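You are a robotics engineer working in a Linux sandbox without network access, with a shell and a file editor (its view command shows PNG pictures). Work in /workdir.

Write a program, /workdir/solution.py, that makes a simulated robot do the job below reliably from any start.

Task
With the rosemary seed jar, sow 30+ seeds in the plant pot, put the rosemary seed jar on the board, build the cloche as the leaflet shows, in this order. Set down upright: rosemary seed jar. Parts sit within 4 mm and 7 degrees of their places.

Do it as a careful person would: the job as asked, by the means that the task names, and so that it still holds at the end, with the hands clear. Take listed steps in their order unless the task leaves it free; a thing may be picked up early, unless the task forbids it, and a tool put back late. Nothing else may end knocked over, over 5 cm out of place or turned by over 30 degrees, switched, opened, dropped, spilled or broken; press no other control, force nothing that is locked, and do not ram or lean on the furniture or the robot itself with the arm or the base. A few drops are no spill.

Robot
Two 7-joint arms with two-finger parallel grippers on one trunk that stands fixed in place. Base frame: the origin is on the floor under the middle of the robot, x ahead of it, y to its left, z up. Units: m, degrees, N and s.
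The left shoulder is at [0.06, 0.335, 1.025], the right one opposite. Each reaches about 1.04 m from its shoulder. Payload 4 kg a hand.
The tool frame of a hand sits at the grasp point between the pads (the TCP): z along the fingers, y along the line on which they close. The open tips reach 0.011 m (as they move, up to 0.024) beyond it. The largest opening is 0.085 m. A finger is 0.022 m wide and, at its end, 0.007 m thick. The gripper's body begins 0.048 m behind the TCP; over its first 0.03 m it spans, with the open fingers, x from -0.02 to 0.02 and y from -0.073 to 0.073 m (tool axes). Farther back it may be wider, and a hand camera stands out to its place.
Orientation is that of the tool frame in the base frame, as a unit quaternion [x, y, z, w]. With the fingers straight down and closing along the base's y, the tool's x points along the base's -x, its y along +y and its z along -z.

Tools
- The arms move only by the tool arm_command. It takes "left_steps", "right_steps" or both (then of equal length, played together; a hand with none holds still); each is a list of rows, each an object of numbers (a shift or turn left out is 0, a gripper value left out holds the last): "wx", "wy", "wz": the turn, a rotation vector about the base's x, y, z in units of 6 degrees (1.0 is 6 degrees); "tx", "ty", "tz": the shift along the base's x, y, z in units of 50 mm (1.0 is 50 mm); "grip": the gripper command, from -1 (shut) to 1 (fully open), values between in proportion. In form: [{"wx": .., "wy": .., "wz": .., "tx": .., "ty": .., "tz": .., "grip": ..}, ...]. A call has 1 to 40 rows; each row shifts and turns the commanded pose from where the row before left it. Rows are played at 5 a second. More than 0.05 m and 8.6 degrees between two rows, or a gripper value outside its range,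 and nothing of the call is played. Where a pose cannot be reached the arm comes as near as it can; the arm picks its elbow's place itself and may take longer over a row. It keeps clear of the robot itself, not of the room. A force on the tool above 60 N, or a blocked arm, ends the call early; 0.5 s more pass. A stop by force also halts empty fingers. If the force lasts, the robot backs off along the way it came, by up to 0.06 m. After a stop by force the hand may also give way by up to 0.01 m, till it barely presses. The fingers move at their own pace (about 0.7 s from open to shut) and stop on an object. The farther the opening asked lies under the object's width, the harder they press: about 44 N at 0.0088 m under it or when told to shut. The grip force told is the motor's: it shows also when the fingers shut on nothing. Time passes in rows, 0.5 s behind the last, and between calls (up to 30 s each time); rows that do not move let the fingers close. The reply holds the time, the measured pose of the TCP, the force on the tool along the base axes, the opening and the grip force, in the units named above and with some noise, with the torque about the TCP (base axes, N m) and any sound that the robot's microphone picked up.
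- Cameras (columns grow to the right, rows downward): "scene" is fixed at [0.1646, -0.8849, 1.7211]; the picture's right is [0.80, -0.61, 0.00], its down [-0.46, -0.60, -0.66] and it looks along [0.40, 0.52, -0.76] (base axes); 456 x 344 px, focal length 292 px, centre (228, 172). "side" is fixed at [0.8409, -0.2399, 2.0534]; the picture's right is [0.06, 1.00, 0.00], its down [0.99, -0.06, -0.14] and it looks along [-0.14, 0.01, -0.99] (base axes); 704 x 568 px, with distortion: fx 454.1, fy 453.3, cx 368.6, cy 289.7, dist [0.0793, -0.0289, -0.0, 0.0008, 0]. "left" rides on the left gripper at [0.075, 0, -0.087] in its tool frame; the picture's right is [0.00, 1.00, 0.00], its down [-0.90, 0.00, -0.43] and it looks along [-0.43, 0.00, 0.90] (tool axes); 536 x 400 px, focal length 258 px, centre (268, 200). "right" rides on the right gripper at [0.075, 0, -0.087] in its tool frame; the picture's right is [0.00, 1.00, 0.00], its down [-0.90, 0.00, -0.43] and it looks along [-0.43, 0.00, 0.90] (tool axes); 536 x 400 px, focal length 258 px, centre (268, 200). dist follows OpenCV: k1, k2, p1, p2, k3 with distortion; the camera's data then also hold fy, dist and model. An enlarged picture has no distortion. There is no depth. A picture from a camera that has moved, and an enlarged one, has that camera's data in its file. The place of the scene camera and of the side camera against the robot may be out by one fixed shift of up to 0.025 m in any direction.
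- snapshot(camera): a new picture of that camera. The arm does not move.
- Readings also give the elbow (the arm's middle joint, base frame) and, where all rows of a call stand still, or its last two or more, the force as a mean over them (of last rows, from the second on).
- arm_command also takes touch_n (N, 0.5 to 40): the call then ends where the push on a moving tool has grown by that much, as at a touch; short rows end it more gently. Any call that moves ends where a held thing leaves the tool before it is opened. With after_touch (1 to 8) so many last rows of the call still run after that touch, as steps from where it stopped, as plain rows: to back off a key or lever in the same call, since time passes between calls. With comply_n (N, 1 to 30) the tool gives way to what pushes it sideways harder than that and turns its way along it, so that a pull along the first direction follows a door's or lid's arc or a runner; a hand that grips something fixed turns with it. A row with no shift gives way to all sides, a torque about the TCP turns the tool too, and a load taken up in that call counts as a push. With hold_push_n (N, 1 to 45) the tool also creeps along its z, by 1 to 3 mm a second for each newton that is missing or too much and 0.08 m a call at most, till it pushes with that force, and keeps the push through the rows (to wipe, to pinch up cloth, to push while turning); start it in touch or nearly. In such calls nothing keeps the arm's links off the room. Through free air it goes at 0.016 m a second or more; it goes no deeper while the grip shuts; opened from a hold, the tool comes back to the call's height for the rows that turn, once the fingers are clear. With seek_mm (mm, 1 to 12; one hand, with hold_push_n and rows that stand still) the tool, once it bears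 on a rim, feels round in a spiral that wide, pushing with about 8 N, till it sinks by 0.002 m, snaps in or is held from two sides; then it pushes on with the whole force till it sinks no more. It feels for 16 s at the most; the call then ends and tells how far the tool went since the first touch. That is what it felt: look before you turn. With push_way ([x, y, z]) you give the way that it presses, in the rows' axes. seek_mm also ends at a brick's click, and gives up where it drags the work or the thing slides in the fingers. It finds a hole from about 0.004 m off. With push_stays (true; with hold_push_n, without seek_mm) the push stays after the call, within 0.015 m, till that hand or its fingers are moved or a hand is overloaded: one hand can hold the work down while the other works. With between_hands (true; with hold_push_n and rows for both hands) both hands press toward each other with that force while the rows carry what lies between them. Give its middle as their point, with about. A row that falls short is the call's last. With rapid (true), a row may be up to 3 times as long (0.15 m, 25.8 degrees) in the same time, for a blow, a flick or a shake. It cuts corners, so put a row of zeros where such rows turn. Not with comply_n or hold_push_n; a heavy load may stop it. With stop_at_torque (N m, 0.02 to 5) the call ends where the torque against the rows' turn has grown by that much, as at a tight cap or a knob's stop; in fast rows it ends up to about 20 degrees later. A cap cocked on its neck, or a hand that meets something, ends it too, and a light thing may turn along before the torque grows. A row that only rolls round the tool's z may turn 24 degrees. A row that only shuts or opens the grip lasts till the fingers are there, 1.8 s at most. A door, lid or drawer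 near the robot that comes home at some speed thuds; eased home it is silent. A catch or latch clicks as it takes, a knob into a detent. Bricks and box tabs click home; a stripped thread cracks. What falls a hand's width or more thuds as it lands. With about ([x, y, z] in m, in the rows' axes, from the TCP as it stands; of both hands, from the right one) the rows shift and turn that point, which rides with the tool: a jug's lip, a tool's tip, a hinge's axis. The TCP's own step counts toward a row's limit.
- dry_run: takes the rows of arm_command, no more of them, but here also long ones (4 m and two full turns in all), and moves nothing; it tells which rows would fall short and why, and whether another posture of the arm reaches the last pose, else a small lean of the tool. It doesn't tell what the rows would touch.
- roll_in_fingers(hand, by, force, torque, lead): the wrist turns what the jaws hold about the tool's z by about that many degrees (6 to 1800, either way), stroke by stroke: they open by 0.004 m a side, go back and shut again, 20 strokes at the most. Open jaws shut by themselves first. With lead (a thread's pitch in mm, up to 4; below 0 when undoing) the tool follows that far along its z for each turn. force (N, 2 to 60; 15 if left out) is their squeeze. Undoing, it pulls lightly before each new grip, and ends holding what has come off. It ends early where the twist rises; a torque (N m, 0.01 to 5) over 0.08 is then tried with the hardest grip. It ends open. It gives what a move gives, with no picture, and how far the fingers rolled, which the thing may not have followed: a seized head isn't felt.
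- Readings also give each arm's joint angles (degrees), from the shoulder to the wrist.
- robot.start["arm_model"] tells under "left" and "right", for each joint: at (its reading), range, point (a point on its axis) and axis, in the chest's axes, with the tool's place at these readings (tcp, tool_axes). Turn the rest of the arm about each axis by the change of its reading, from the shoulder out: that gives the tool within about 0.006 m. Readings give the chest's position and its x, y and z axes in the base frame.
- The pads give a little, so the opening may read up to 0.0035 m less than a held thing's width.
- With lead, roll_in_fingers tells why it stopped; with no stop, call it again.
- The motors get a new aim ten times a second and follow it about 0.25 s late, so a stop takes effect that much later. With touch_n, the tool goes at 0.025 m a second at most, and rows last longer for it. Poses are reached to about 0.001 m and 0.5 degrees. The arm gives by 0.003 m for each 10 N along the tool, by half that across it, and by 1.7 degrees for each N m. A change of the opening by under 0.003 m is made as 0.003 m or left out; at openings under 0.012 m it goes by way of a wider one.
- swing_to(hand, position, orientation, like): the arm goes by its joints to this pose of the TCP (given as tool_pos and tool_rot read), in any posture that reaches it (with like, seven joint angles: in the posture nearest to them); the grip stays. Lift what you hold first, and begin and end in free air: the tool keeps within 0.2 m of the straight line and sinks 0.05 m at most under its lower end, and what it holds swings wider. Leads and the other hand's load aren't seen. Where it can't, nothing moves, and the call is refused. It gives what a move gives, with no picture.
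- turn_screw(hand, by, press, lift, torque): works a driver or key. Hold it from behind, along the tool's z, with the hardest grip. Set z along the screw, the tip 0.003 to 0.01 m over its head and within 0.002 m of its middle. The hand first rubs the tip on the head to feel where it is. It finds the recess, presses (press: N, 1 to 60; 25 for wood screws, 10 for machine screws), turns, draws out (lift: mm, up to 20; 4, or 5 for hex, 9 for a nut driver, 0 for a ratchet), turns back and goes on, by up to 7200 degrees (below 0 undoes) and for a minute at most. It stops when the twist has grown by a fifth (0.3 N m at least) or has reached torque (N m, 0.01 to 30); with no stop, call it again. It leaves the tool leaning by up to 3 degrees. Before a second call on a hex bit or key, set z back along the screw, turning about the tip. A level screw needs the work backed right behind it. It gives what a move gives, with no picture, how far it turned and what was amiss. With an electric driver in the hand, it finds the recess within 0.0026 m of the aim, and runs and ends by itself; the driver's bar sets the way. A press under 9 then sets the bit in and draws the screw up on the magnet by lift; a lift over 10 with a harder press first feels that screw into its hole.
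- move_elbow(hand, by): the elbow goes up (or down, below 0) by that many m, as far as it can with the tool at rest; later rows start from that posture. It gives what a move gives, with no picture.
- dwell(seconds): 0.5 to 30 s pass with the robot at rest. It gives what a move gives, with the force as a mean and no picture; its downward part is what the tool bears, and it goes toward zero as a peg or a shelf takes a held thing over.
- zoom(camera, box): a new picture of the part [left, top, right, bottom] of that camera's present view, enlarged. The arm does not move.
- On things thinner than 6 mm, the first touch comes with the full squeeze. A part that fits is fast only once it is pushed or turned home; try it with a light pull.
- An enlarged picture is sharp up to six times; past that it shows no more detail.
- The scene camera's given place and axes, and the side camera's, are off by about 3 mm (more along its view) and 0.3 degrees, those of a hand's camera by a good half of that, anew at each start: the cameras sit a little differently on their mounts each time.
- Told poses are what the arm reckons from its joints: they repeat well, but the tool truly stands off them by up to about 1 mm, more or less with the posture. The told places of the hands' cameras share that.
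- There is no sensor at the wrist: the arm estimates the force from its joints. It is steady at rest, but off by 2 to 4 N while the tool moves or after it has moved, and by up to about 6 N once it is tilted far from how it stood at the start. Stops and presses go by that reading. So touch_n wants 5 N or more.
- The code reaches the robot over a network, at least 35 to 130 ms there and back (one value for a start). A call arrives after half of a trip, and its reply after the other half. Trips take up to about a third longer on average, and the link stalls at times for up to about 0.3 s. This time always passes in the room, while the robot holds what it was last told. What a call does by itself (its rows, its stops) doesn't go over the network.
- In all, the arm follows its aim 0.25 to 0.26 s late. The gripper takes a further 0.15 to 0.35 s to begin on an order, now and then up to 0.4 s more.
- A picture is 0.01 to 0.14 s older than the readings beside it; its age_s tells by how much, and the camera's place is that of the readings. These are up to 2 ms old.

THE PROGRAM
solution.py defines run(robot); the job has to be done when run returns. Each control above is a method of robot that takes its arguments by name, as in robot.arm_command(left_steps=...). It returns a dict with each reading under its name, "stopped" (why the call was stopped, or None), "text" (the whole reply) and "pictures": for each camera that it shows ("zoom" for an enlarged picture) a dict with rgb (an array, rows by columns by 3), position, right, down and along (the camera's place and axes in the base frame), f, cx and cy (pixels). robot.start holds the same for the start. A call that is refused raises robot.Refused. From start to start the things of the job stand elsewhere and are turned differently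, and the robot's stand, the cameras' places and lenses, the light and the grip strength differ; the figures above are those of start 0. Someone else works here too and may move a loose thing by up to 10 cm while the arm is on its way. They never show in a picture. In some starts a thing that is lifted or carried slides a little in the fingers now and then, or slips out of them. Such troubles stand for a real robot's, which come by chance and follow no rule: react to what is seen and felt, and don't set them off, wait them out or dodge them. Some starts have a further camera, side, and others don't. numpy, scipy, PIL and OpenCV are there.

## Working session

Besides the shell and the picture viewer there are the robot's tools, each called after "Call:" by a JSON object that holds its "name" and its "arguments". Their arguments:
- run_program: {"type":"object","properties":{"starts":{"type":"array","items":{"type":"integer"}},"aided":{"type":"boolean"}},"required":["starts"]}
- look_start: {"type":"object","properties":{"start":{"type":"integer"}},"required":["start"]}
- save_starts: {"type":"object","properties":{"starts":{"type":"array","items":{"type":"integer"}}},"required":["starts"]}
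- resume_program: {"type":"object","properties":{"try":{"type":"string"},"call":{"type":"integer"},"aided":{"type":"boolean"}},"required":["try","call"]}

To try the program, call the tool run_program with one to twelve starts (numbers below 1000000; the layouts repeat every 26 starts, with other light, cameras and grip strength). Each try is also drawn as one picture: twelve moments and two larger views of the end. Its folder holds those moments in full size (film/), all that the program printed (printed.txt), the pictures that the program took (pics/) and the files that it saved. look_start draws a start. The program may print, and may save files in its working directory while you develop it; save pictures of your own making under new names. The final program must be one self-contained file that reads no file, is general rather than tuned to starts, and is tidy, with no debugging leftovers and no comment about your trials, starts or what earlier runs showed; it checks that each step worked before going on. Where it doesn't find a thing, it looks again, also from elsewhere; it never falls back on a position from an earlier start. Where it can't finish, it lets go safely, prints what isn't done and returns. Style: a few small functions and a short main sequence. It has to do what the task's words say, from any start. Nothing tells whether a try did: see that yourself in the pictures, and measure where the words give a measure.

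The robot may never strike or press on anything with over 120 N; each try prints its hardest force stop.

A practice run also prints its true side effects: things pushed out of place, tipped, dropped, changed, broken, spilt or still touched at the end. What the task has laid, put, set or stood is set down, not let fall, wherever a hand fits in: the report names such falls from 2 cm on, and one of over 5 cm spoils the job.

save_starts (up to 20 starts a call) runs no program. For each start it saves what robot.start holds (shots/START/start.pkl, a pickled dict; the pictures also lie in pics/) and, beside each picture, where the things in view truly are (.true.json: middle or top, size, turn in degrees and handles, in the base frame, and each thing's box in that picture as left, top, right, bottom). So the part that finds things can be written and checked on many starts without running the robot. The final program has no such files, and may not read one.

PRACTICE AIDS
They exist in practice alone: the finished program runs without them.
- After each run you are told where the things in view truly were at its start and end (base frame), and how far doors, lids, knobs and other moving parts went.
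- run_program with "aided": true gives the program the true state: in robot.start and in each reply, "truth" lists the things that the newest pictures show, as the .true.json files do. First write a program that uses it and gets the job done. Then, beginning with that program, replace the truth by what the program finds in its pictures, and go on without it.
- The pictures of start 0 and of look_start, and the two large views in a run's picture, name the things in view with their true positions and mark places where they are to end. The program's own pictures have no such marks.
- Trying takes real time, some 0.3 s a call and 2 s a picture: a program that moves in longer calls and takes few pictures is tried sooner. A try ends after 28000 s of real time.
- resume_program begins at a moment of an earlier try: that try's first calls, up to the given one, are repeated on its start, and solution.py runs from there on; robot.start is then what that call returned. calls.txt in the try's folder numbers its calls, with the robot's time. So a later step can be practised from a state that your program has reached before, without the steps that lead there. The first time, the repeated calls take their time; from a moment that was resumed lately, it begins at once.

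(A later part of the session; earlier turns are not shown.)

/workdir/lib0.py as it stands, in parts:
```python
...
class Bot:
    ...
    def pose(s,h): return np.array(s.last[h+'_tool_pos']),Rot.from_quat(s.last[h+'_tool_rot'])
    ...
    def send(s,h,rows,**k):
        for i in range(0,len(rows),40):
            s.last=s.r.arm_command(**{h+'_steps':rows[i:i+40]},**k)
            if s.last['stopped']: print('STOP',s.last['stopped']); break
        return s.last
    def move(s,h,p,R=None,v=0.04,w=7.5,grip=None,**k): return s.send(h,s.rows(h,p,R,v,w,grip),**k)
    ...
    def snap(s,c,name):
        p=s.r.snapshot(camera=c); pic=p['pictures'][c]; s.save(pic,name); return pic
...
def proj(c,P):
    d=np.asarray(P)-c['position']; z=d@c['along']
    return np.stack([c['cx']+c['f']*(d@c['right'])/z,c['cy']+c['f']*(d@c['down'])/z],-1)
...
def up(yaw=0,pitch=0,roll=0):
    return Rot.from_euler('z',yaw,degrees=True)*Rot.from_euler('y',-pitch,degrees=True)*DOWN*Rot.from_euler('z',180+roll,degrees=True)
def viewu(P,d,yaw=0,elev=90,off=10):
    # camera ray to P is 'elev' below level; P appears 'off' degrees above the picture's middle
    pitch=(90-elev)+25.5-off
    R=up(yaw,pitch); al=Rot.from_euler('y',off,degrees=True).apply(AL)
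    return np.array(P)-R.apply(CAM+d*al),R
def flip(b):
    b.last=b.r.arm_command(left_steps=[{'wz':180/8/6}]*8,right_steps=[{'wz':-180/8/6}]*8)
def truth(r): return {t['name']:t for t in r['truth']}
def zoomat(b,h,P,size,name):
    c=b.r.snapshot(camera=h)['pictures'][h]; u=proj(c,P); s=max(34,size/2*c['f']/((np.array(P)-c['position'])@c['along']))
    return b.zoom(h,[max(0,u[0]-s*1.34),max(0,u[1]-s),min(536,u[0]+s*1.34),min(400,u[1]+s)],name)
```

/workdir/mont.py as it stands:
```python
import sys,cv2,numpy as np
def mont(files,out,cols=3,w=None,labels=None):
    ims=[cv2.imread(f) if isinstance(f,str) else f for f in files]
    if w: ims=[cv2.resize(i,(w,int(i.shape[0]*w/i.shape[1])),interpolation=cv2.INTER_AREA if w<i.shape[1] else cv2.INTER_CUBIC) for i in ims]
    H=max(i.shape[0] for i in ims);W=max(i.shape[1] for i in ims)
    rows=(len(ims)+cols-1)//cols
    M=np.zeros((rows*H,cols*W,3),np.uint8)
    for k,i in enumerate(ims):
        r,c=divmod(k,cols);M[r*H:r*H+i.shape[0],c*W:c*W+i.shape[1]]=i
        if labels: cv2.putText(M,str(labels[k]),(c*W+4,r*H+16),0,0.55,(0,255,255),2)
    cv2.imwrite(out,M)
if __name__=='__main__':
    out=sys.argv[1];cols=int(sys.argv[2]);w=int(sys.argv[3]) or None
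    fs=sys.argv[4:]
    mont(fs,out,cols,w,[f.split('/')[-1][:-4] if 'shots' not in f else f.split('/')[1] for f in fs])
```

View /workdir/w/a.png

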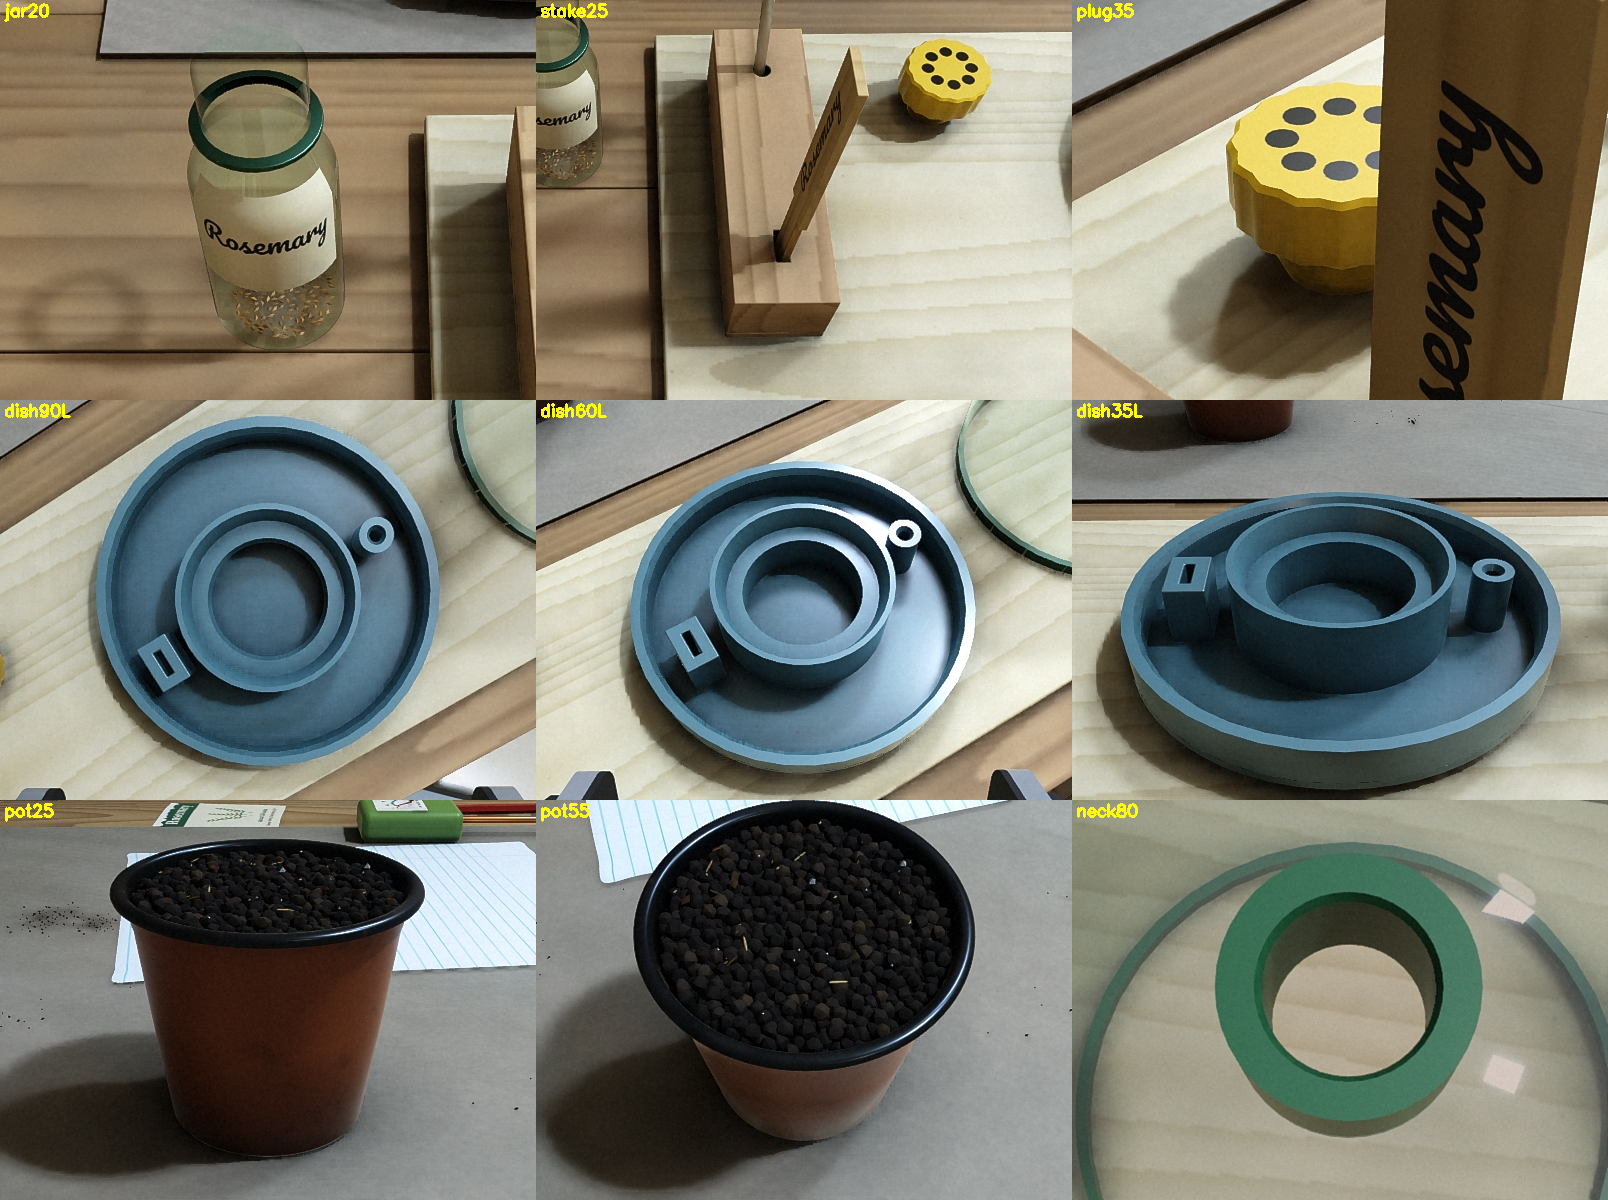

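View /workdir/w/b.png

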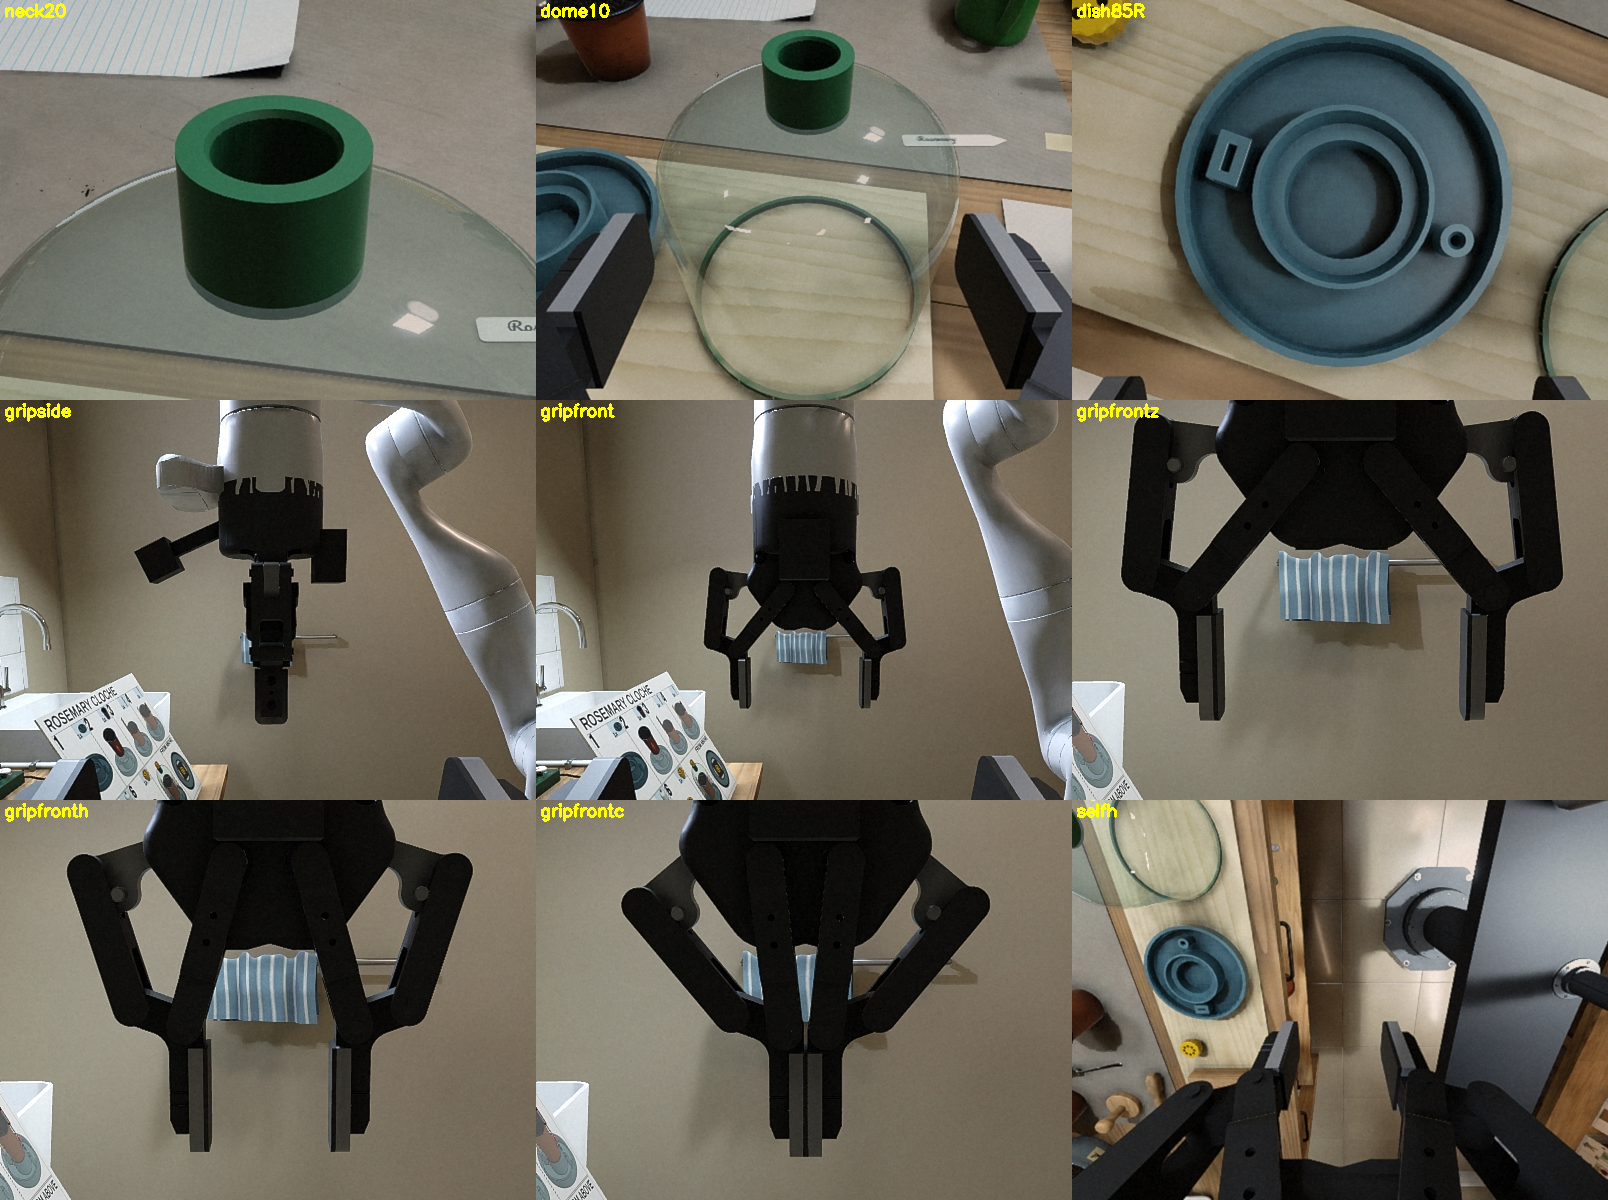

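```bash
cd /workdir; cat > meas.py <<'E'
import numpy as np,pickle,cv2
from scipy.optimize import least_squares
from scipy.ndimage import map_coordinates,gaussian_filter
from lib0 import *
def L(n,run='004_start1'): return pickle.load(open(f'runs/{run}/{n}.pkl','rb'))
def ray(c,u):
    d=c['along']+c['right']*(u[0]-c['cx'])/c['f']+c['down']*(u[1]-c['cy'])/c['f']; return d/np.linalg.norm(d)
def onz(c,u,z):
    d=ray(c,u); return c['position']+d*(z-c['position'][2])/d[2]
def onplane(c,u,p,n):
    d=ray(c,u); return c['position']+d*((np.array(p)-c['position'])@n)/(d@n)
def tri(obs):
    A=np.zeros((3,3));b=np.zeros(3)
    for c,u in obs:
        d=ray(c,u);M=np.eye(3)-np.outer(d,d);A+=M;b+=M@c['position']
    return np.linalg.solve(A,b)
def circ(x,y,z,r,n=90):
    a=np.linspace(0,2*np.pi,n,endpoint=False); return np.c_[x+r*np.cos(a),y+r*np.sin(a),np.full(n,z)]
def draw(c,curves,k=2):
    im=cv2.resize(c['rgb'][:,:,::-1],None,fx=k,fy=k,interpolation=cv2.INTER_CUBIC).copy()
    for P in curves:
        for u in proj(c,P): cv2.circle(im,(int(round(u[0]*k*4)),int(round(u[1]*k*4))),4,(0,0,255),-1,cv2.LINE_AA,2)
    return im
def grid(c,k=2,step=20):
    im=cv2.resize(c['rgb'][:,:,::-1],None,fx=k,fy=k,interpolation=cv2.INTER_CUBIC).copy()
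    return im
E
cat > t.py <<'E'
from meas import *
np.set_printoptions(precision=4,suppress=True)
a,b,c,d=L('dish90L'),L('dish60L'),L('dish35L'),L('dish85R')
so=tri([(a,(376,135)),(b,(905-536,134)),(c,(1493-1072,170))]); sl=tri([(a,(163,263)),(b,(693-536,242)),(c,(1188-1072,175))])
print('socket',so,'slot',sl,(so+sl)/2,np.linalg.norm(so-sl))
print('R socket',onz(d,(1456-1072,240),so[2]),onz(d,(1229-1072,158),sl[2]))
# gripper
g=L('gripside'); n=np.array([0,1.,0]); T=np.array([0.42,-0.12,1.15])
for nm,u in dict(tip=(271,324),camL=(135,150),camB=(155,183),camR=(183,163),camT=(165,137),boxo=(346,182),boxt=(346,129),bodyL=(219,152),bodyR=(322,110),kcamL=(156,65),kcamB=(172,108),kcamT=(165,54),armL=(218,20),armR=(320,20)).items():
    print(nm,onplane(g,u,T,n)-T)
g=L('gripfrontz')
for nm,u in dict(tipin=(1224,320),tipout=(1182,302),padtop=(1224,215),knuck=(1122,180),knucktop=(1135,20),palm=(1340,146),palm2=(1290,140),tipR=(1460,320)).items():
    print(nm,onplane(g,(u[0]-1072,u[1]),T,n)-T)
g=L('pot25'); P=np.array([0.911,0.024,0.803])
for nm,u in dict(rimL=(110,92),rimR=(425,92),footL=(179,322),footR=(358,322),bodyL=(131,130),bodyR=(404,130)).items():
    print(nm,onplane(g,u,P,np.array([1.,0,0]))-P)
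E
python3 t.py
```

```text
socket [ 0.6691 -0.1006  0.8395] slot [0.6681 0.0169 0.8386] [ 0.6686 -0.0418  0.8391] 0.11751469635806439
R socket [ 0.6687 -0.0999  0.8395] [0.6677 0.015  0.8386]
tip [-0.0006 -0.     -0.0243]
camL [ 0.0995 -0.      0.108 ]
camB [ 0.0857 -0.      0.0842]
camR [ 0.0644 -0.      0.0986]
camT [ 0.077  -0.      0.1172]
boxo [-0.0566 -0.      0.0845]
boxt [-0.0556 -0.      0.1224]
bodyL [ 0.0376 -0.      0.1064]
bodyR [-0.0378 -0.      0.1357]
kcamL [ 0.0815 -0.      0.1668]
kcamB [ 0.0711 -0.      0.1374]
kcamT [ 0.0747 -0.      0.1742]
armL [ 0.0365 -0.      0.1965]
armR [-0.0354 -0.      0.1963]
tipin [ 0.0423 -0.     -0.0128]
tipout [ 0.0572 -0.     -0.0061]
padtop [ 0.0415 -0.      0.0252]
knuck [ 0.077  -0.      0.0376]
knucktop [ 0.0706 -0.      0.0924]
palm [ 0.0005 -0.      0.0494]
palm2 [ 0.0179 -0.      0.0515]
tipR [-0.0425 -0.     -0.0129]
rimL [0.     0.0513 0.0811]
rimR [ 0.     -0.0506  0.0814]
footL [ 0.      0.034  -0.0078]
footR [ 0.     -0.0348 -0.0075]
bodyL [0.     0.0457 0.0684]
bodyR [ 0.     -0.0451  0.0687]
```

```bash
cd /workdir; cat >> meas.py <<'E'
def corr(c,k):
    c=dict(c); B=np.c_[c['right'],c['down'],c['along']]
    c['position']=c['position']+B@k[:3]; B=B@Rot.from_rotvec(k[3:6]).as_matrix()
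    c['right'],c['down'],c['along']=B.T; return c
def edges(c,P,T,w):
    if 'sm' not in c: c['sm']=np.sqrt(gaussian_filter(c['rgb'].astype(float),(0.8,0.8,0)))
    u=proj(c,P); t=proj(c,P+1e-4*T)-u; t/=np.linalg.norm(t,axis=1)[:,None]+1e-12; n=np.c_[-t[:,1],t[:,0]]
    s=np.arange(-w-1,w+1.01,0.5)
    prof=0
    for dt in(-2,-1,0,1,2):
        q=u[:,None]+s[None,:,None]*n[:,None]+dt*t[:,None]-0.5
        prof=prof+np.stack([map_coordinates(c['sm'][:,:,k],[q[...,1],q[...,0]],order=1,mode='nearest') for k in range(3)],-1)/5
    g=np.linalg.norm(prof[:,2:]-prof[:,:-2],axis=-1); s=s[1:-1]
    i=np.argmax((g*np.exp(-0.5*(s/w)**2))[:,1:-1],1)+1; r=np.arange(len(i))
    a,b,cc=g[r,i-1],g[r,i],g[r,i+1]
    off=s[i]+0.5*np.clip(0.5*(a-cc)/np.minimum(a-2*b+cc,-1e-9),-1,1)
    H,W=c['rgb'].shape[:2]
    ok=(b>=a)&(b>=cc)&(b>0.25)&(u[:,0]>3)&(u[:,0]<W-3)&(u[:,1]>3)&(u[:,1]<H-3)
    return u+off[:,None]*n,n,ok
def ring(x,y,z,r,n=90):
    a=np.linspace(0,2*np.pi,n,endpoint=False); return np.c_[x+r*np.cos(a),y+r*np.sin(a),np.full(n,z)],np.c_[-np.sin(a),np.cos(a),0*a]
def seg(a,b,n=8):
    a,b=np.array(a),np.array(b); s=np.linspace(0.15,0.85,n)[:,None]; return a+s*(b-a),np.tile((b-a)/np.linalg.norm(b-a),(n,1))
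def fit(model,p0,pics,camidx,ws=(6,4,3,2,2),prior=None,ncam=0,sig=(0.002,0.003)):
    p=np.r_[p0,np.zeros(6*ncam)]; m=len(p0)
    def cam(p,j): return corr(pics[j],p[m+6*camidx[j]:m+6*camidx[j]+6]) if ncam else pics[j]
    def pts(p,j):
        cs=model(p[:m],cam(p,j)); return np.vstack([a for a,b in cs]),np.vstack([b for a,b in cs])
    for w in ws:
        E=[edges(cam(p,j),*pts(p,j),w) for j in range(len(pics))]
        def res(p):
            r=[(((proj(cam(p,j),pts(p,j)[0])-e)*n).sum(1))[ok] for j,(e,n,ok) in enumerate(E)]
            r.append(p[m:]/np.tile([sig[0]]*3+[sig[1]]*3,ncam))
            if prior: r.append(prior(p[:m]))
            return np.concatenate(r)
        o=least_squares(res,p,loss='cauchy',f_scale=max(0.5,w/4),x_scale=1e-3); p=o.x
    print('med',np.median(abs(o.fun)),len(o.fun))
    return p,[draw(cam(p,j),[pts(p,j)[0]]) for j in range(len(pics))]
E
cat > t.py <<'E'
from meas import *
from mont import mont
np.set_printoptions(precision=4,suppress=True,linewidth=150)
pics=[L('dish90L'),L('dish60L'),L('dish35L'),L('dish85R')]
names='x y yaw zo ro roi zr rr rri zs rs  sx zso rso rsi lx zl la lb ia ib'.split()
p0=[0.6686,-0.0418,np.radians(-89.3),0.828,0.084,0.080,0.845,0.041,0.038,0.833,0.0275,0.059,0.839,0.008,0.004,-0.059,0.839,0.007,0.011,0.0023,0.006]
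def model(p,c):
    x,y,yaw,zo,ro,roi,zr,rr,rri,zs,rs,sx,zso,rso,rsi,lx,zl,la,lb,ia,ib=p
    e=np.array([np.cos(yaw),np.sin(yaw),0]);f=np.array([-e[1],e[0],0]);C=np.array([x,y,0])
    s=C+sx*e; l=C+lx*e+[0,0,zl]
    out=[ring(x,y,zo,ro),ring(x,y,zo,roi),ring(x,y,zr,rr,60),ring(x,y,zr,rri,60),ring(x,y,zs,rs,40),ring(s[0],s[1],zso,rso,24),ring(s[0],s[1],zso,rsi,16)]
    for a,b in((la,lb),(ia,ib)):
        q=[l+a*e*i+b*f*j for i,j in((1,1),(1,-1),(-1,-1),(-1,1))]
        out+=[seg(q[k],q[(k+1)%4],6) for k in range(4)]
    return out
p,ims=fit(model,p0,pics,[0,0,0,1],ncam=2)
print({n:round(float(v),4) for n,v in zip(names,p)}); print(p[len(p0):])
mont(ims,'w/a.png',2,900)
E
python3 t.py
```

```text
med 0.10785411643386125 1548
{'x': 0.6688, 'y': -0.04, 'yaw': -1.5633, 'zo': 0.8294, 'ro': 0.0852, 'roi': 0.0805, 'zr': 0.8447, 'rr': 0.0409, 'rri': 0.0409, 'zs': 0.8345, 'rs': 0.0292, 'sx': 0.0595, 'zso': 0.8387, 'rso': 0.0083, 'rsi': 0.0042, 'lx': -0.0593, 'zl': 0.8384, 'la': 0.0082, 'lb': 0.0122, 'ia': 0.0019, 'ib': 0.0065}
[-0.0019  0.0007 -0.0014 -0.0009 -0.0005  0.0048 -0.0016 -0.0002 -0.0071  0.     -0.0027  0.    ]
```

View /workdir/w/a.png

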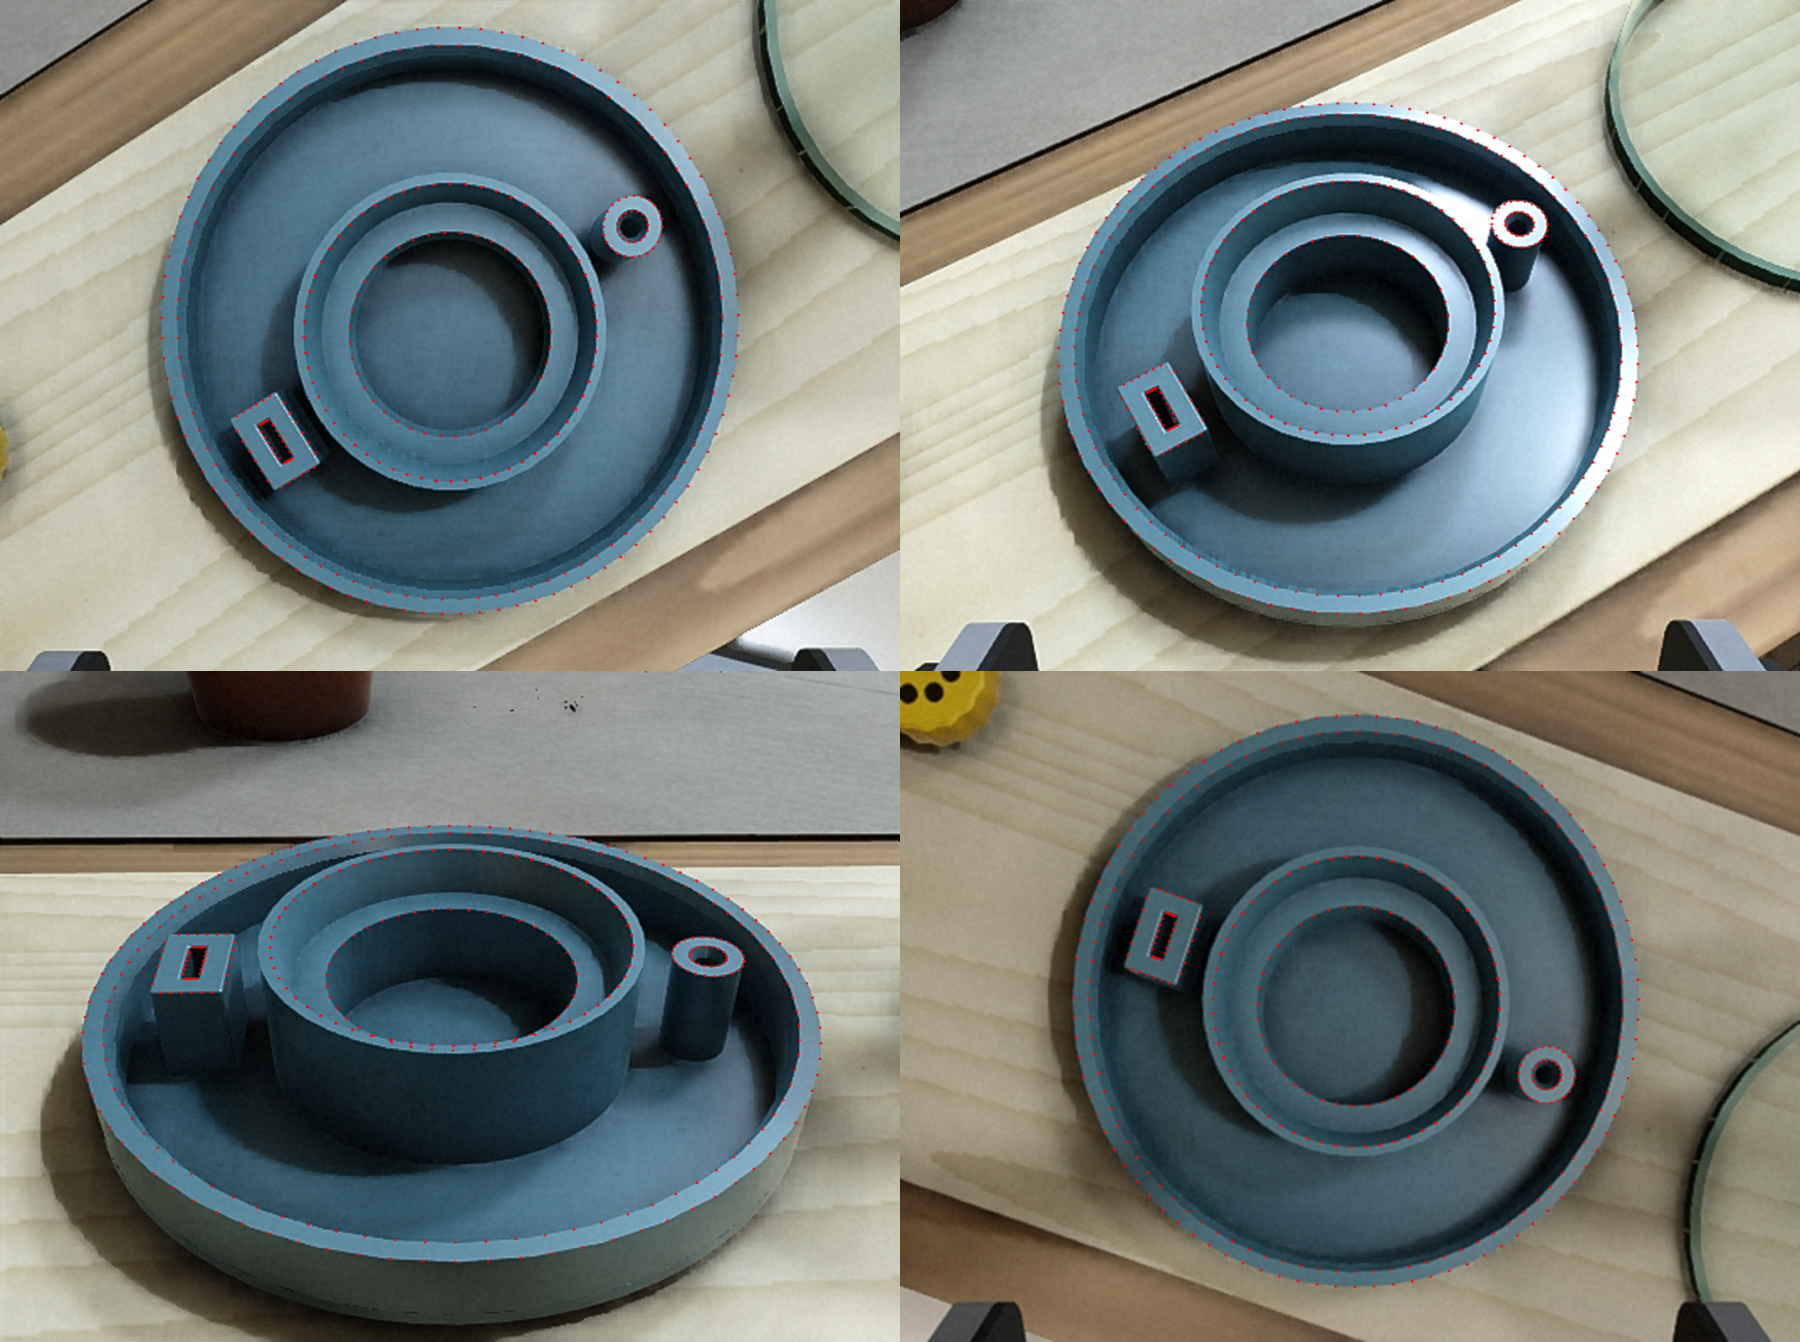

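```bash
cd /workdir; cat >> meas.py <<'E'
def sil(c,x,y,z0,r0,z1,r1,n=20):
    d=c['position']-[x,y,0]; D=np.hypot(d[0],d[1]); k=(r1-r0)/(z1-z0); rc=r0+k*(d[2]-z0)
    a0=np.arctan2(d[1],d[0]); da=np.arccos(np.clip(rc/D,-1,1)); out=[]
    for a in(a0+da,a0-da):
        e=np.array([np.cos(a),np.sin(a),0]); out.append(seg(np.array([x,y,z0])+r0*e,np.array([x,y,z1])+r1*e,n))
    return out
def arc(c,x,y,z,r,half=75,n=30,far=False):
    d=c['position']-[x,y,0]; a=np.arctan2(d[1],d[0])+np.radians(np.linspace(-half,half,n))+np.pi*far
    return np.c_[x+r*np.cos(a),y+r*np.sin(a),np.full(n,z)],np.c_[-np.sin(a),np.cos(a),0*a]
def torus(c,x,y,z,R,r,n=60,sign=1):
    P,T=ring(x,y,z,R,n); v=P-c['position']; N=np.cross(T,v); N/=np.linalg.norm(N,axis=1)[:,None]
    cen=np.array([x,y,z])-c['position']; s=np.sign(np.mean(np.sum(N*(P-[x,y,z]),1)))
    return P+sign*s*r*N,T
E
cat > t.py <<'E'
from meas import *
from mont import mont
np.set_printoptions(precision=4,suppress=True,linewidth=150)
allims=[]
pics=[L('pot25'),L('pot55')]
names='x y zr R r r0 r1 zf'.split()
def model(p,c):
    x,y,zr,R,r,r0,r1,zf=p
    return [torus(c,x,y,zr,R,0.0025)]+sil(c,x,y,0.803,r0,0.878,r1)+[arc(c,x,y,zf,r0,60)]
p,ims=fit(model,[0.911,0.024,0.8855,0.048,0.0025,0.035,0.046,0.803],pics,[0,0],ws=(10,6,4,3,2),ncam=1,sig=(0.0005,0.001)); allims+=ims
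print({n:round(float(v),4) for n,v in zip(names,p)})
pics=[L('neck80'),L('neck20'),L('dome10')]
names='x y z ro ri zb zr rr'.split()
def model(p,c):
    x,y,z,ro,ri,zb,zr,rr=p
    return [ring(x,y,z,ro),ring(x,y,z,ri),arc(c,x,y,zb,ro,60),ring(x,y,zr,rr)]
p,ims=fit(model,[0.670,-0.237,0.994,0.02,0.014,0.966,0.808,0.074],pics,[0,0,0],ws=(16,10,6,4,3,2),ncam=1,sig=(0.0005,0.001)); allims+=ims
print({n:round(float(v),4) for n,v in zip(names,p)})
pics=[L('jar20'),L('jarz','003_start1')]
names='x y z R rb zn rn'.split()
def model(p,c):
    x,y,z,R,rb,zn,rn=p
    return [torus(c,x,y,z,R,0.0016)]
p,ims=fit(model,[0.695,0.283,0.872,0.0165,0.02,0.886,0.016],pics,[0,0],ws=(16,10,6,4,3,2)); allims+=ims
print({n:round(float(v),4) for n,v in zip(names,p)})
c=L('jar20'); P=np.array([p[0],p[1],0.8]); n=np.array([1.,0,0])
for nm,u in dict(neckL=(192,72),neckR=(308,62),shL=(186,165),shR=(336,155),footL=(222,318),footR=(343,305)).items(): print(nm,onplane(c,u,P,n)-P)
c=L('stake25'); P=np.array([0.621,0.19,0.808])
for nm,u in dict(topfar=(851,46),topnear=(860,96),shoul=(802,229),shoulfar=(794,190),slot=(781,255)).items(): print(nm,onplane(c,(u[0]-536,u[1]),P,np.array([0,1.,0]))-P)
mont(allims,'w/a.png',3,600)
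E
python3 t.py
```

```text
med 0.15224191438890783 202
{'x': 0.9106, 'y': 0.0241, 'zr': 0.8886, 'R': 0.0473, 'r': 22891122.4188, 'r0': 0.0342, 'r1': 0.0441, 'zf': 0.8071}
med 0.17827045001168004 624
{'x': 0.669, 'y': -0.2367, 'z': 0.9936, 'ro': 0.0187, 'ri': 0.0132, 'zb': 0.9659, 'zr': 0.8077, 'rr': 0.0736}
med 0.2459860058438021 92
{'x': 0.6958, 'y': 0.2848, 'z': 0.8704, 'R': 0.0154, 'rb': 0.02, 'zn': 0.886, 'rn': 0.016}
neckL [0.     0.0139 0.0849]
neckR [ 0.     -0.0143  0.0878]
shL [0.     0.0201 0.0555]
shR [ 0.     -0.0198  0.0591]
footL [ 0.      0.019  -0.0078]
footR [ 0.     -0.0196 -0.0013]
topfar [0.0082 0.     0.1215]
topnear [-0.0104  0.      0.122 ]
shoul [-0.0064  0.      0.0527]
shoulfar [0.0142 0.     0.0478]
slot [0.0041 0.     0.018 ]
```

View /workdir/w/a.png

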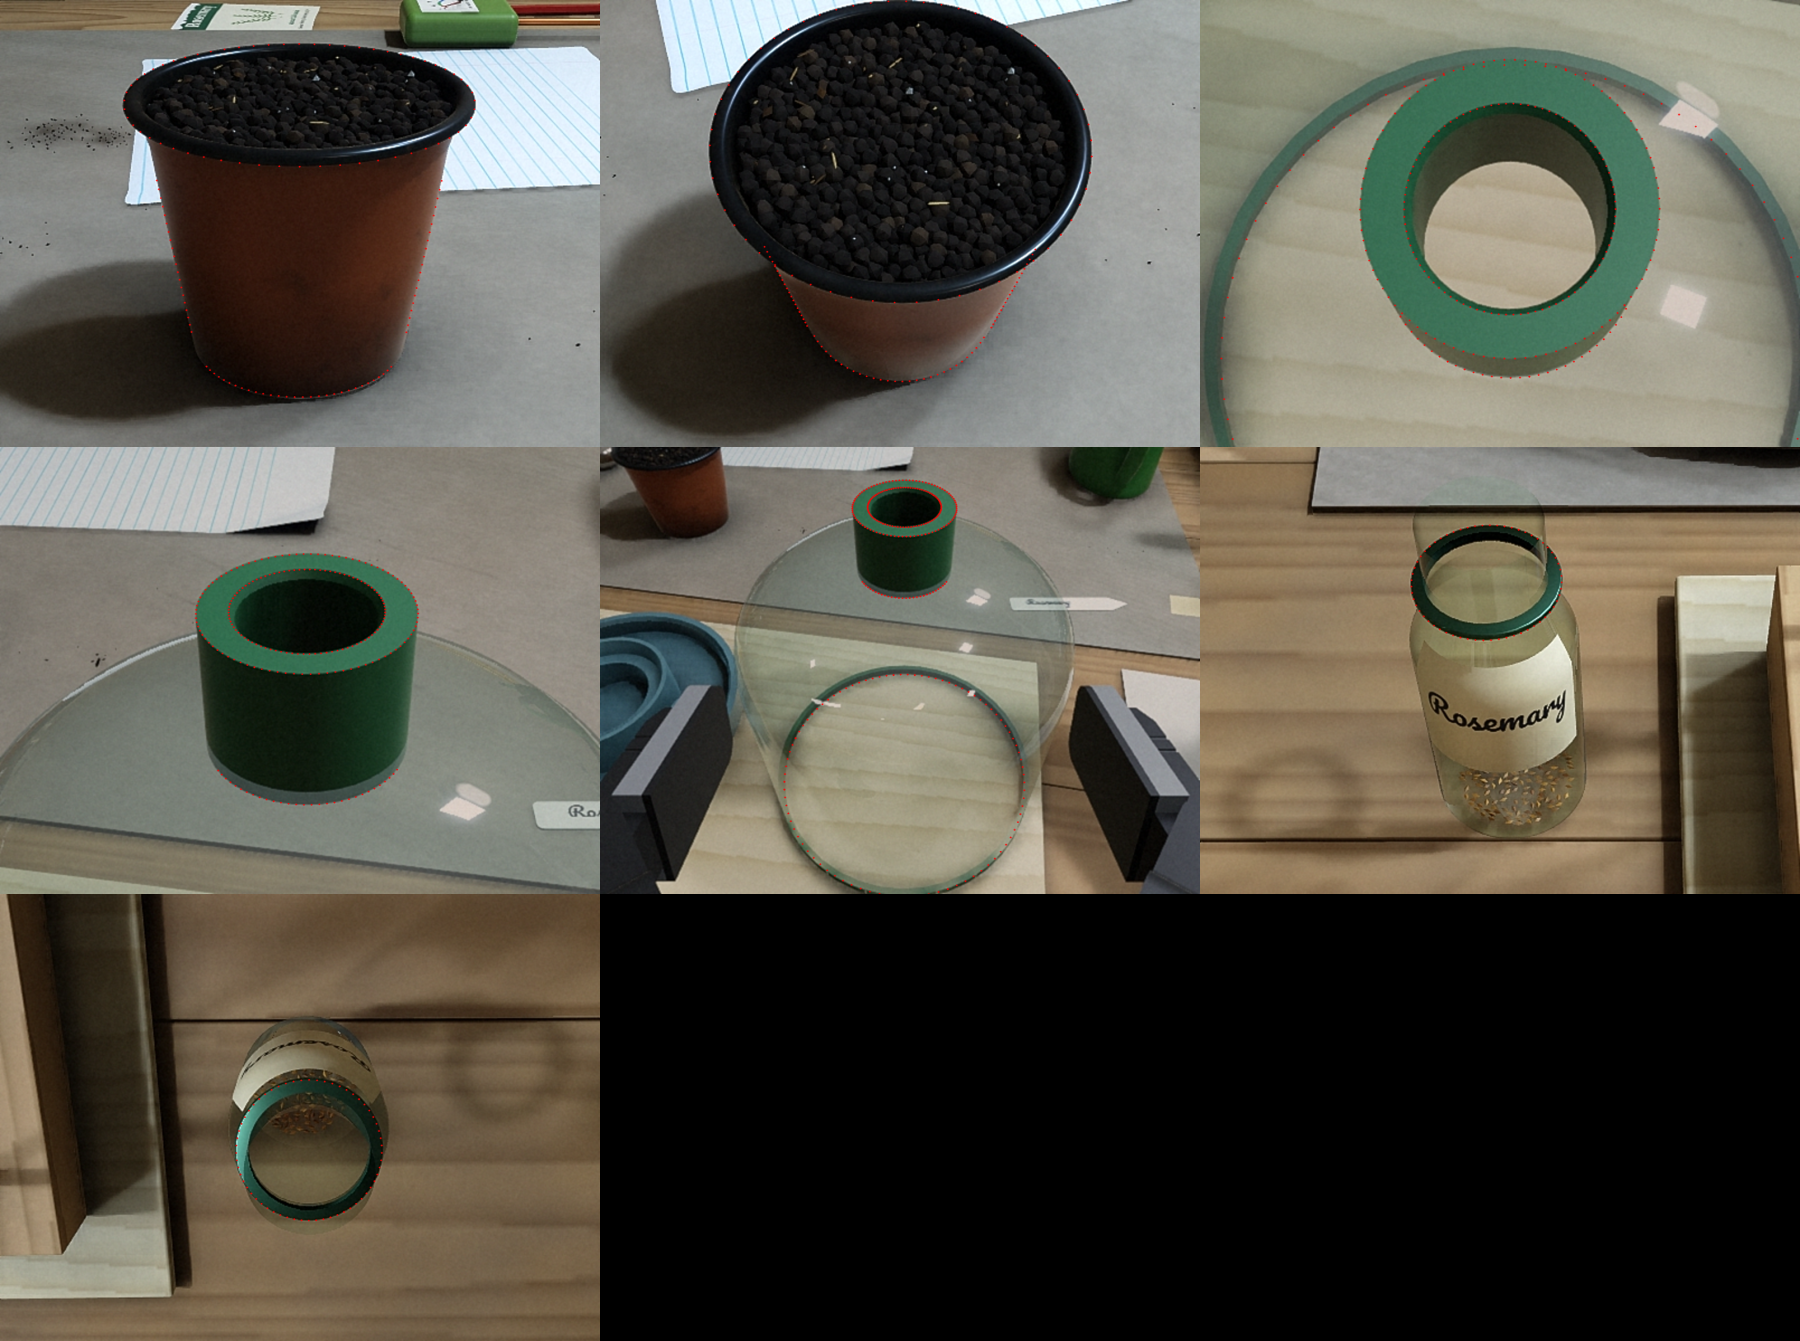

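```bash
cd /workdir; cat >> lib0.py <<'E'
def gripcmd(w): return float(np.clip(w/0.085*2-1,-1,1))
def longrows(b,h,poses):
    p0,R0=b.pose(h); out=[]
    for p,R in poses:
        out.append(dict(zip(('tx','ty','tz','wx','wy','wz'),map(float,np.r_[(np.array(p)-p0)/0.05,(R*R0.inv()).as_rotvec(degrees=True)/6])))); p0,R0=np.array(p),R
    return out
def say(b,h,tag):
    r=b.last; print(tag,'t',r['t'],r[h+'_tool_pos'],'F',r[h+'_wrist_force'],'M',r[h+'_moment'],'w',r[h+'_width'],r[h+'_finger_force'],'q',r[h+'_joint angles'],'el',r[h+'_elbow'],r['stopped'])
    for l in r['text'].split('\n'):
        if not l.startswith(('t:','left_','right_','chest','left joints','right joints')): print('   >>',l)
E
cat lib0.py > solution.py; cat >> solution.py <<'E'
def run(robot):
    b=Bot(robot)
    T=truth(robot.start)
    flip(b)
    C=lambda n:np.array(T[n]['centre'])
    b.move('right',[0.35,-0.5,1.15],up(0,20))
    J=C('rosemary seed jar'); P=C('plant pot')
    R=up(-40,68); g=np.array([J[0],J[1],0.842]); z=R.apply([0,0,1])
    b.move('left',g-0.07*z+[0,0,0.12],R); say(b,'left','pre')
    b.move('left',g-0.07*z,R); b.snap('left','pre')
    b.move('left',g,R,v=0.015); b.snap('left','at')
    b.send('left',[{'grip':gripcmd(0.034)}]); say(b,'left','grip')
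    b.move('left',g+[0,0,0.16],R,v=0.02); say(b,'left','lift'); b.snap('left','lift')
    yaw=np.degrees(np.arctan2(P[1]-0.335,P[0]-0.06))
    R0=up(yaw,68); ax=Rot.from_euler('z',yaw,degrees=True).apply([1,0,0])
    def pour(t,hh,sg=1):
        Q=Rot.from_rotvec(ax*np.radians(t*sg)); mouth=np.array([P[0],P[1],0.888+hh])
        return mouth-Q.apply([0,0,0.044]),Q*R0
    for sg in(1,-1):
        r=robot.dry_run(left_steps=longrows(b,'left',[pour(0,0.11,sg),pour(70,0.09,sg),pour(100,0.06,sg),pour(130,0.04,sg),pour(160,0.04,sg)])); print(r)
    r=robot.dry_run(left_steps=longrows(b,'left',[pour(0,0.11,sg),([1.3,0,1],R0)])); print(r)
    b.move('left',*pour(0,0.11)); say(b,'left','over'); b.snap('left','over')
    # the right hand watches
    b.move('right',[0.5,-0.25,1.15],up(20,40))
    b.move('right',*viewu([P[0],P[1],0.9],0.3,35,40)); say(b,'right','watch')
    for t,hh in((40,0.1),(70,0.085),(85,0.075),(95,0.065),(100,0.06),(105,0.055),(110,0.05),(115,0.045),(120,0.04),(125,0.04),(130,0.04),(140,0.04)):
        b.move('left',*pour(t,hh),w=4 if t>80 else 7,v=0.02); say(b,'left',f'tilt{t}')
        if t>60:
            b.last=robot.dwell(seconds=0.5); say(b,'left','dw')
            zoomat(b,'right',[P[0],P[1],0.91],0.14,f'r{t}')
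            b.snap('left',f'l{t}')
    b.move('left',*pour(90,0.08)); b.move('left',*pour(0,0.11)); b.snap('left','after')
    zoomat(b,'right',[P[0],P[1],0.88],0.11,'rafter')
    print(b.last['truth'])
E
```

```text
(no output)
```

Call:
{"name": "run_program", "arguments": {"starts": [1], "aided": true}}

```text
start 1: the program ran to its end; ended at 65 s after 78 calls; force stops 0; side effects: rosemary jar is still touched; picture: runs/005_start1/film.png
truly, at the start (base frame, m): rosemary seed jar middle [0.695, 0.283, 0.843], turned -87.0 degrees; plant pot middle [0.911, 0.024, 0.846], turned 121.0 degrees; board top [0.668, -0.042, 0.808], turned -89.0 degrees; cloche dish middle [0.668, -0.042, 0.826], turned -89.0 degrees; plant stake middle [0.621, 0.19, 0.869], turned -89.0 degrees; stem thermometer middle [0.714, 0.196, 0.869], turned -89.0 degrees; clear dome middle [0.67, -0.237, 0.901], turned -89.0 degrees; vent plug middle [0.717, 0.108, 0.82], turned -89.0 degrees; stake holder middle [0.666, 0.193, 0.823], turned -89.0 degrees
truly, at the end (base frame, m): rosemary seed jar middle [0.911, 0.025, 0.955], turned -67.0 degrees; plant pot middle [0.911, 0.024, 0.846], turned 121.0 degrees; board top [0.668, -0.042, 0.808], turned -89.0 degrees; cloche dish middle [0.668, -0.042, 0.826], turned -89.0 degrees; plant stake middle [0.621, 0.19, 0.869], turned -89.0 degrees; stem thermometer middle [0.714, 0.196, 0.869], turned -89.0 degrees; clear dome middle [0.67, -0.237, 0.901], turned -89.0 degrees; vent plug middle [0.717, 0.108, 0.82], turned -89.0 degrees; cloche board middle [0.668, -0.042, 0.804], turned -89.0 degrees; teaspoon middle [0.96, 0.175, 0.81], turned 7.0 degrees; wooden dibber middle [0.835, 0.251, 0.813],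 turned 82.0 degrees; lined paper middle [1.142, -0.03, 0.804]; soil tamper middle [0.925, 0.28, 0.839], turned -90.0 degrees; empty pot middle [1.05, 0.27, 0.846], turned -66.0 degrees; label drawer middle [0.721, -0.05, 0.689], slid to 0.0 (shut 0.0, open 0.3); stake holder middle [0.666, 0.193, 0.823], turned -89.0 degrees
truly, parts that move: seed drawer slides from 0 (shut) to 300 (open) mm: 0 at the start, 0 to 0 on the way, 0 at the end; kitchen scale tare button slides from 0 (shut) to 2 (open) mm: -0 at the start, -0 to -0 on the way, -0 at the end; label drawer slides from 0 (shut) to 300 (open) mm: 0 at the start, 0 to 0 on the way, 0 at the end
.4 [0.9214, 0.0504, 0.961] F [3.1, 0.6, -0.1] M [0.13, -0.55, 0.13] w 0.0384 18.9 q [43.5, 123.5, 137.7, 61.6, -145.0, -0.4, 138.9] el [0.3239, 0.1019, 0.7888] None
[{'name': 'rosemary seed jar', 'centre': [0.91, 0.024, 0.955], 'size': [0.04, 0.04, 0.086], 'yaw': -67.0, 'tilt': 0, 'foot_top_z': [0.912, 0.998]}, {'name': 'plant pot', 'centre': [0.911, 0.024, 0.846], 'size': [0.101, 0.101, 0.085], 'yaw': 121.0, 'tilt': 0, 'foot_top_z': [0.803, 0.888]}, {'name': 'board', 'top': [0.668, -0.042, 0.808], 'size': [0.55, 0.19], 'yaw': -89.0}, {'name': 'cloche dish', 'centre': [0.668, -0.042, 0.826], 'size': [0.168, 0.168, 0.037], 'yaw': -89.0, 'tilt': 0, 'foot_top_z': [0.808, 0.845]}, {'name': 'plant stake', 'centre': [0.621, 0.19, 0.869], 'size': [0.003, 0.018, 0.115], 'yaw': -89.0, 'tilt': 2, 'foot_top_z': [0.812, 0.927]}, {'name': 'stem thermometer', 'centre': [0.714, 0.196, 0.869], 'size': [0.014, 0.014, 0.115], 'yaw': -89.0, 'tilt': 4, 'foot_top_z': [0.811, 0.927]}, {'name': 'clear dome', 'centre': [0.67, -0.237, 0.901], 'size': [0.152, 0.152, 0.186], 'yaw': -89.0, 'tilt': 0, 'foot_top_z': [0.808, 0.994]}, {'name': 'vent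 plug', 'centre': [0.717, 0.108, 0.82], 'size': [0.038, 0.038, 0.025], 'yaw': -89.0, 'tilt': 0, 'foot_top_z': [0.808, 0.833]}, {'name': 'cloche board', 'centre': [0.668, -0.042, 0.804], 'size': [0.56, 0.2, 0.008], 'yaw': -89.0, 'tilt': 0, 'foot_top_z': [0.8, 0.808]}, {'name': 'teaspoon', 'centre': [0.96, 0.175, 0.81], 'size': [0.14, 0.029, 0.014], 'yaw': 7.0, 'tilt': 0, 'foot_top_z': [0.803, 0.817], 'handles': [[0.941, 0.173, 0.81]]}, {'name': 'wooden dibber', 'centre': [0.835, 0.251, 0.813], 'size': [0.14, 0.023, 0.023], 'yaw': 82.0, 'tilt': 4, 'foot_top_z': [0.797, 0.829]}, {'name': 'lined paper', 'centre': [1.142, -0.03, 0.804], 'corners': [[1.263, -0.159, 0.804], [1.236, 0.119, 0.804], [1.021, 0.098, 0.804], [1.049, -0.178, 0.814]], 'top_z': 0.814}, {'name': 'soil tamper', 'centre': [0.925, 0.28, 0.839], 'size': [0.072, 0.072, 0.072], 'yaw': -90.0, 'tilt': 0, 'foot_top_z': [0.803, 0.875]}, {'name': 'label drawer', 'centre': [0.721, -0.05, 0.689], 'handles': [[0.528, -0.05, 0.71]], 'moves': 'slides', 'axis': [-1.0, 0.0, 0.0], 'now': 0.0, 'shut_open': [0.0, 0.3]}, {'name': 'empty pot', 'centre': [1.05, 0.27, 0.846], 'size': [0.101, 0.101, 0.085], 'yaw': -66.0, 'tilt': 0, 'foot_top_z': [0.803, 0.888]}, {'name': 'stake holder', 'centre': [0.666, 0.193, 0.823], 'size': [0.04, 0.14, 0.03], 'yaw': -89.0, 'tilt': 0, 'foot_top_z': [0.808, 0.838]}]
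```

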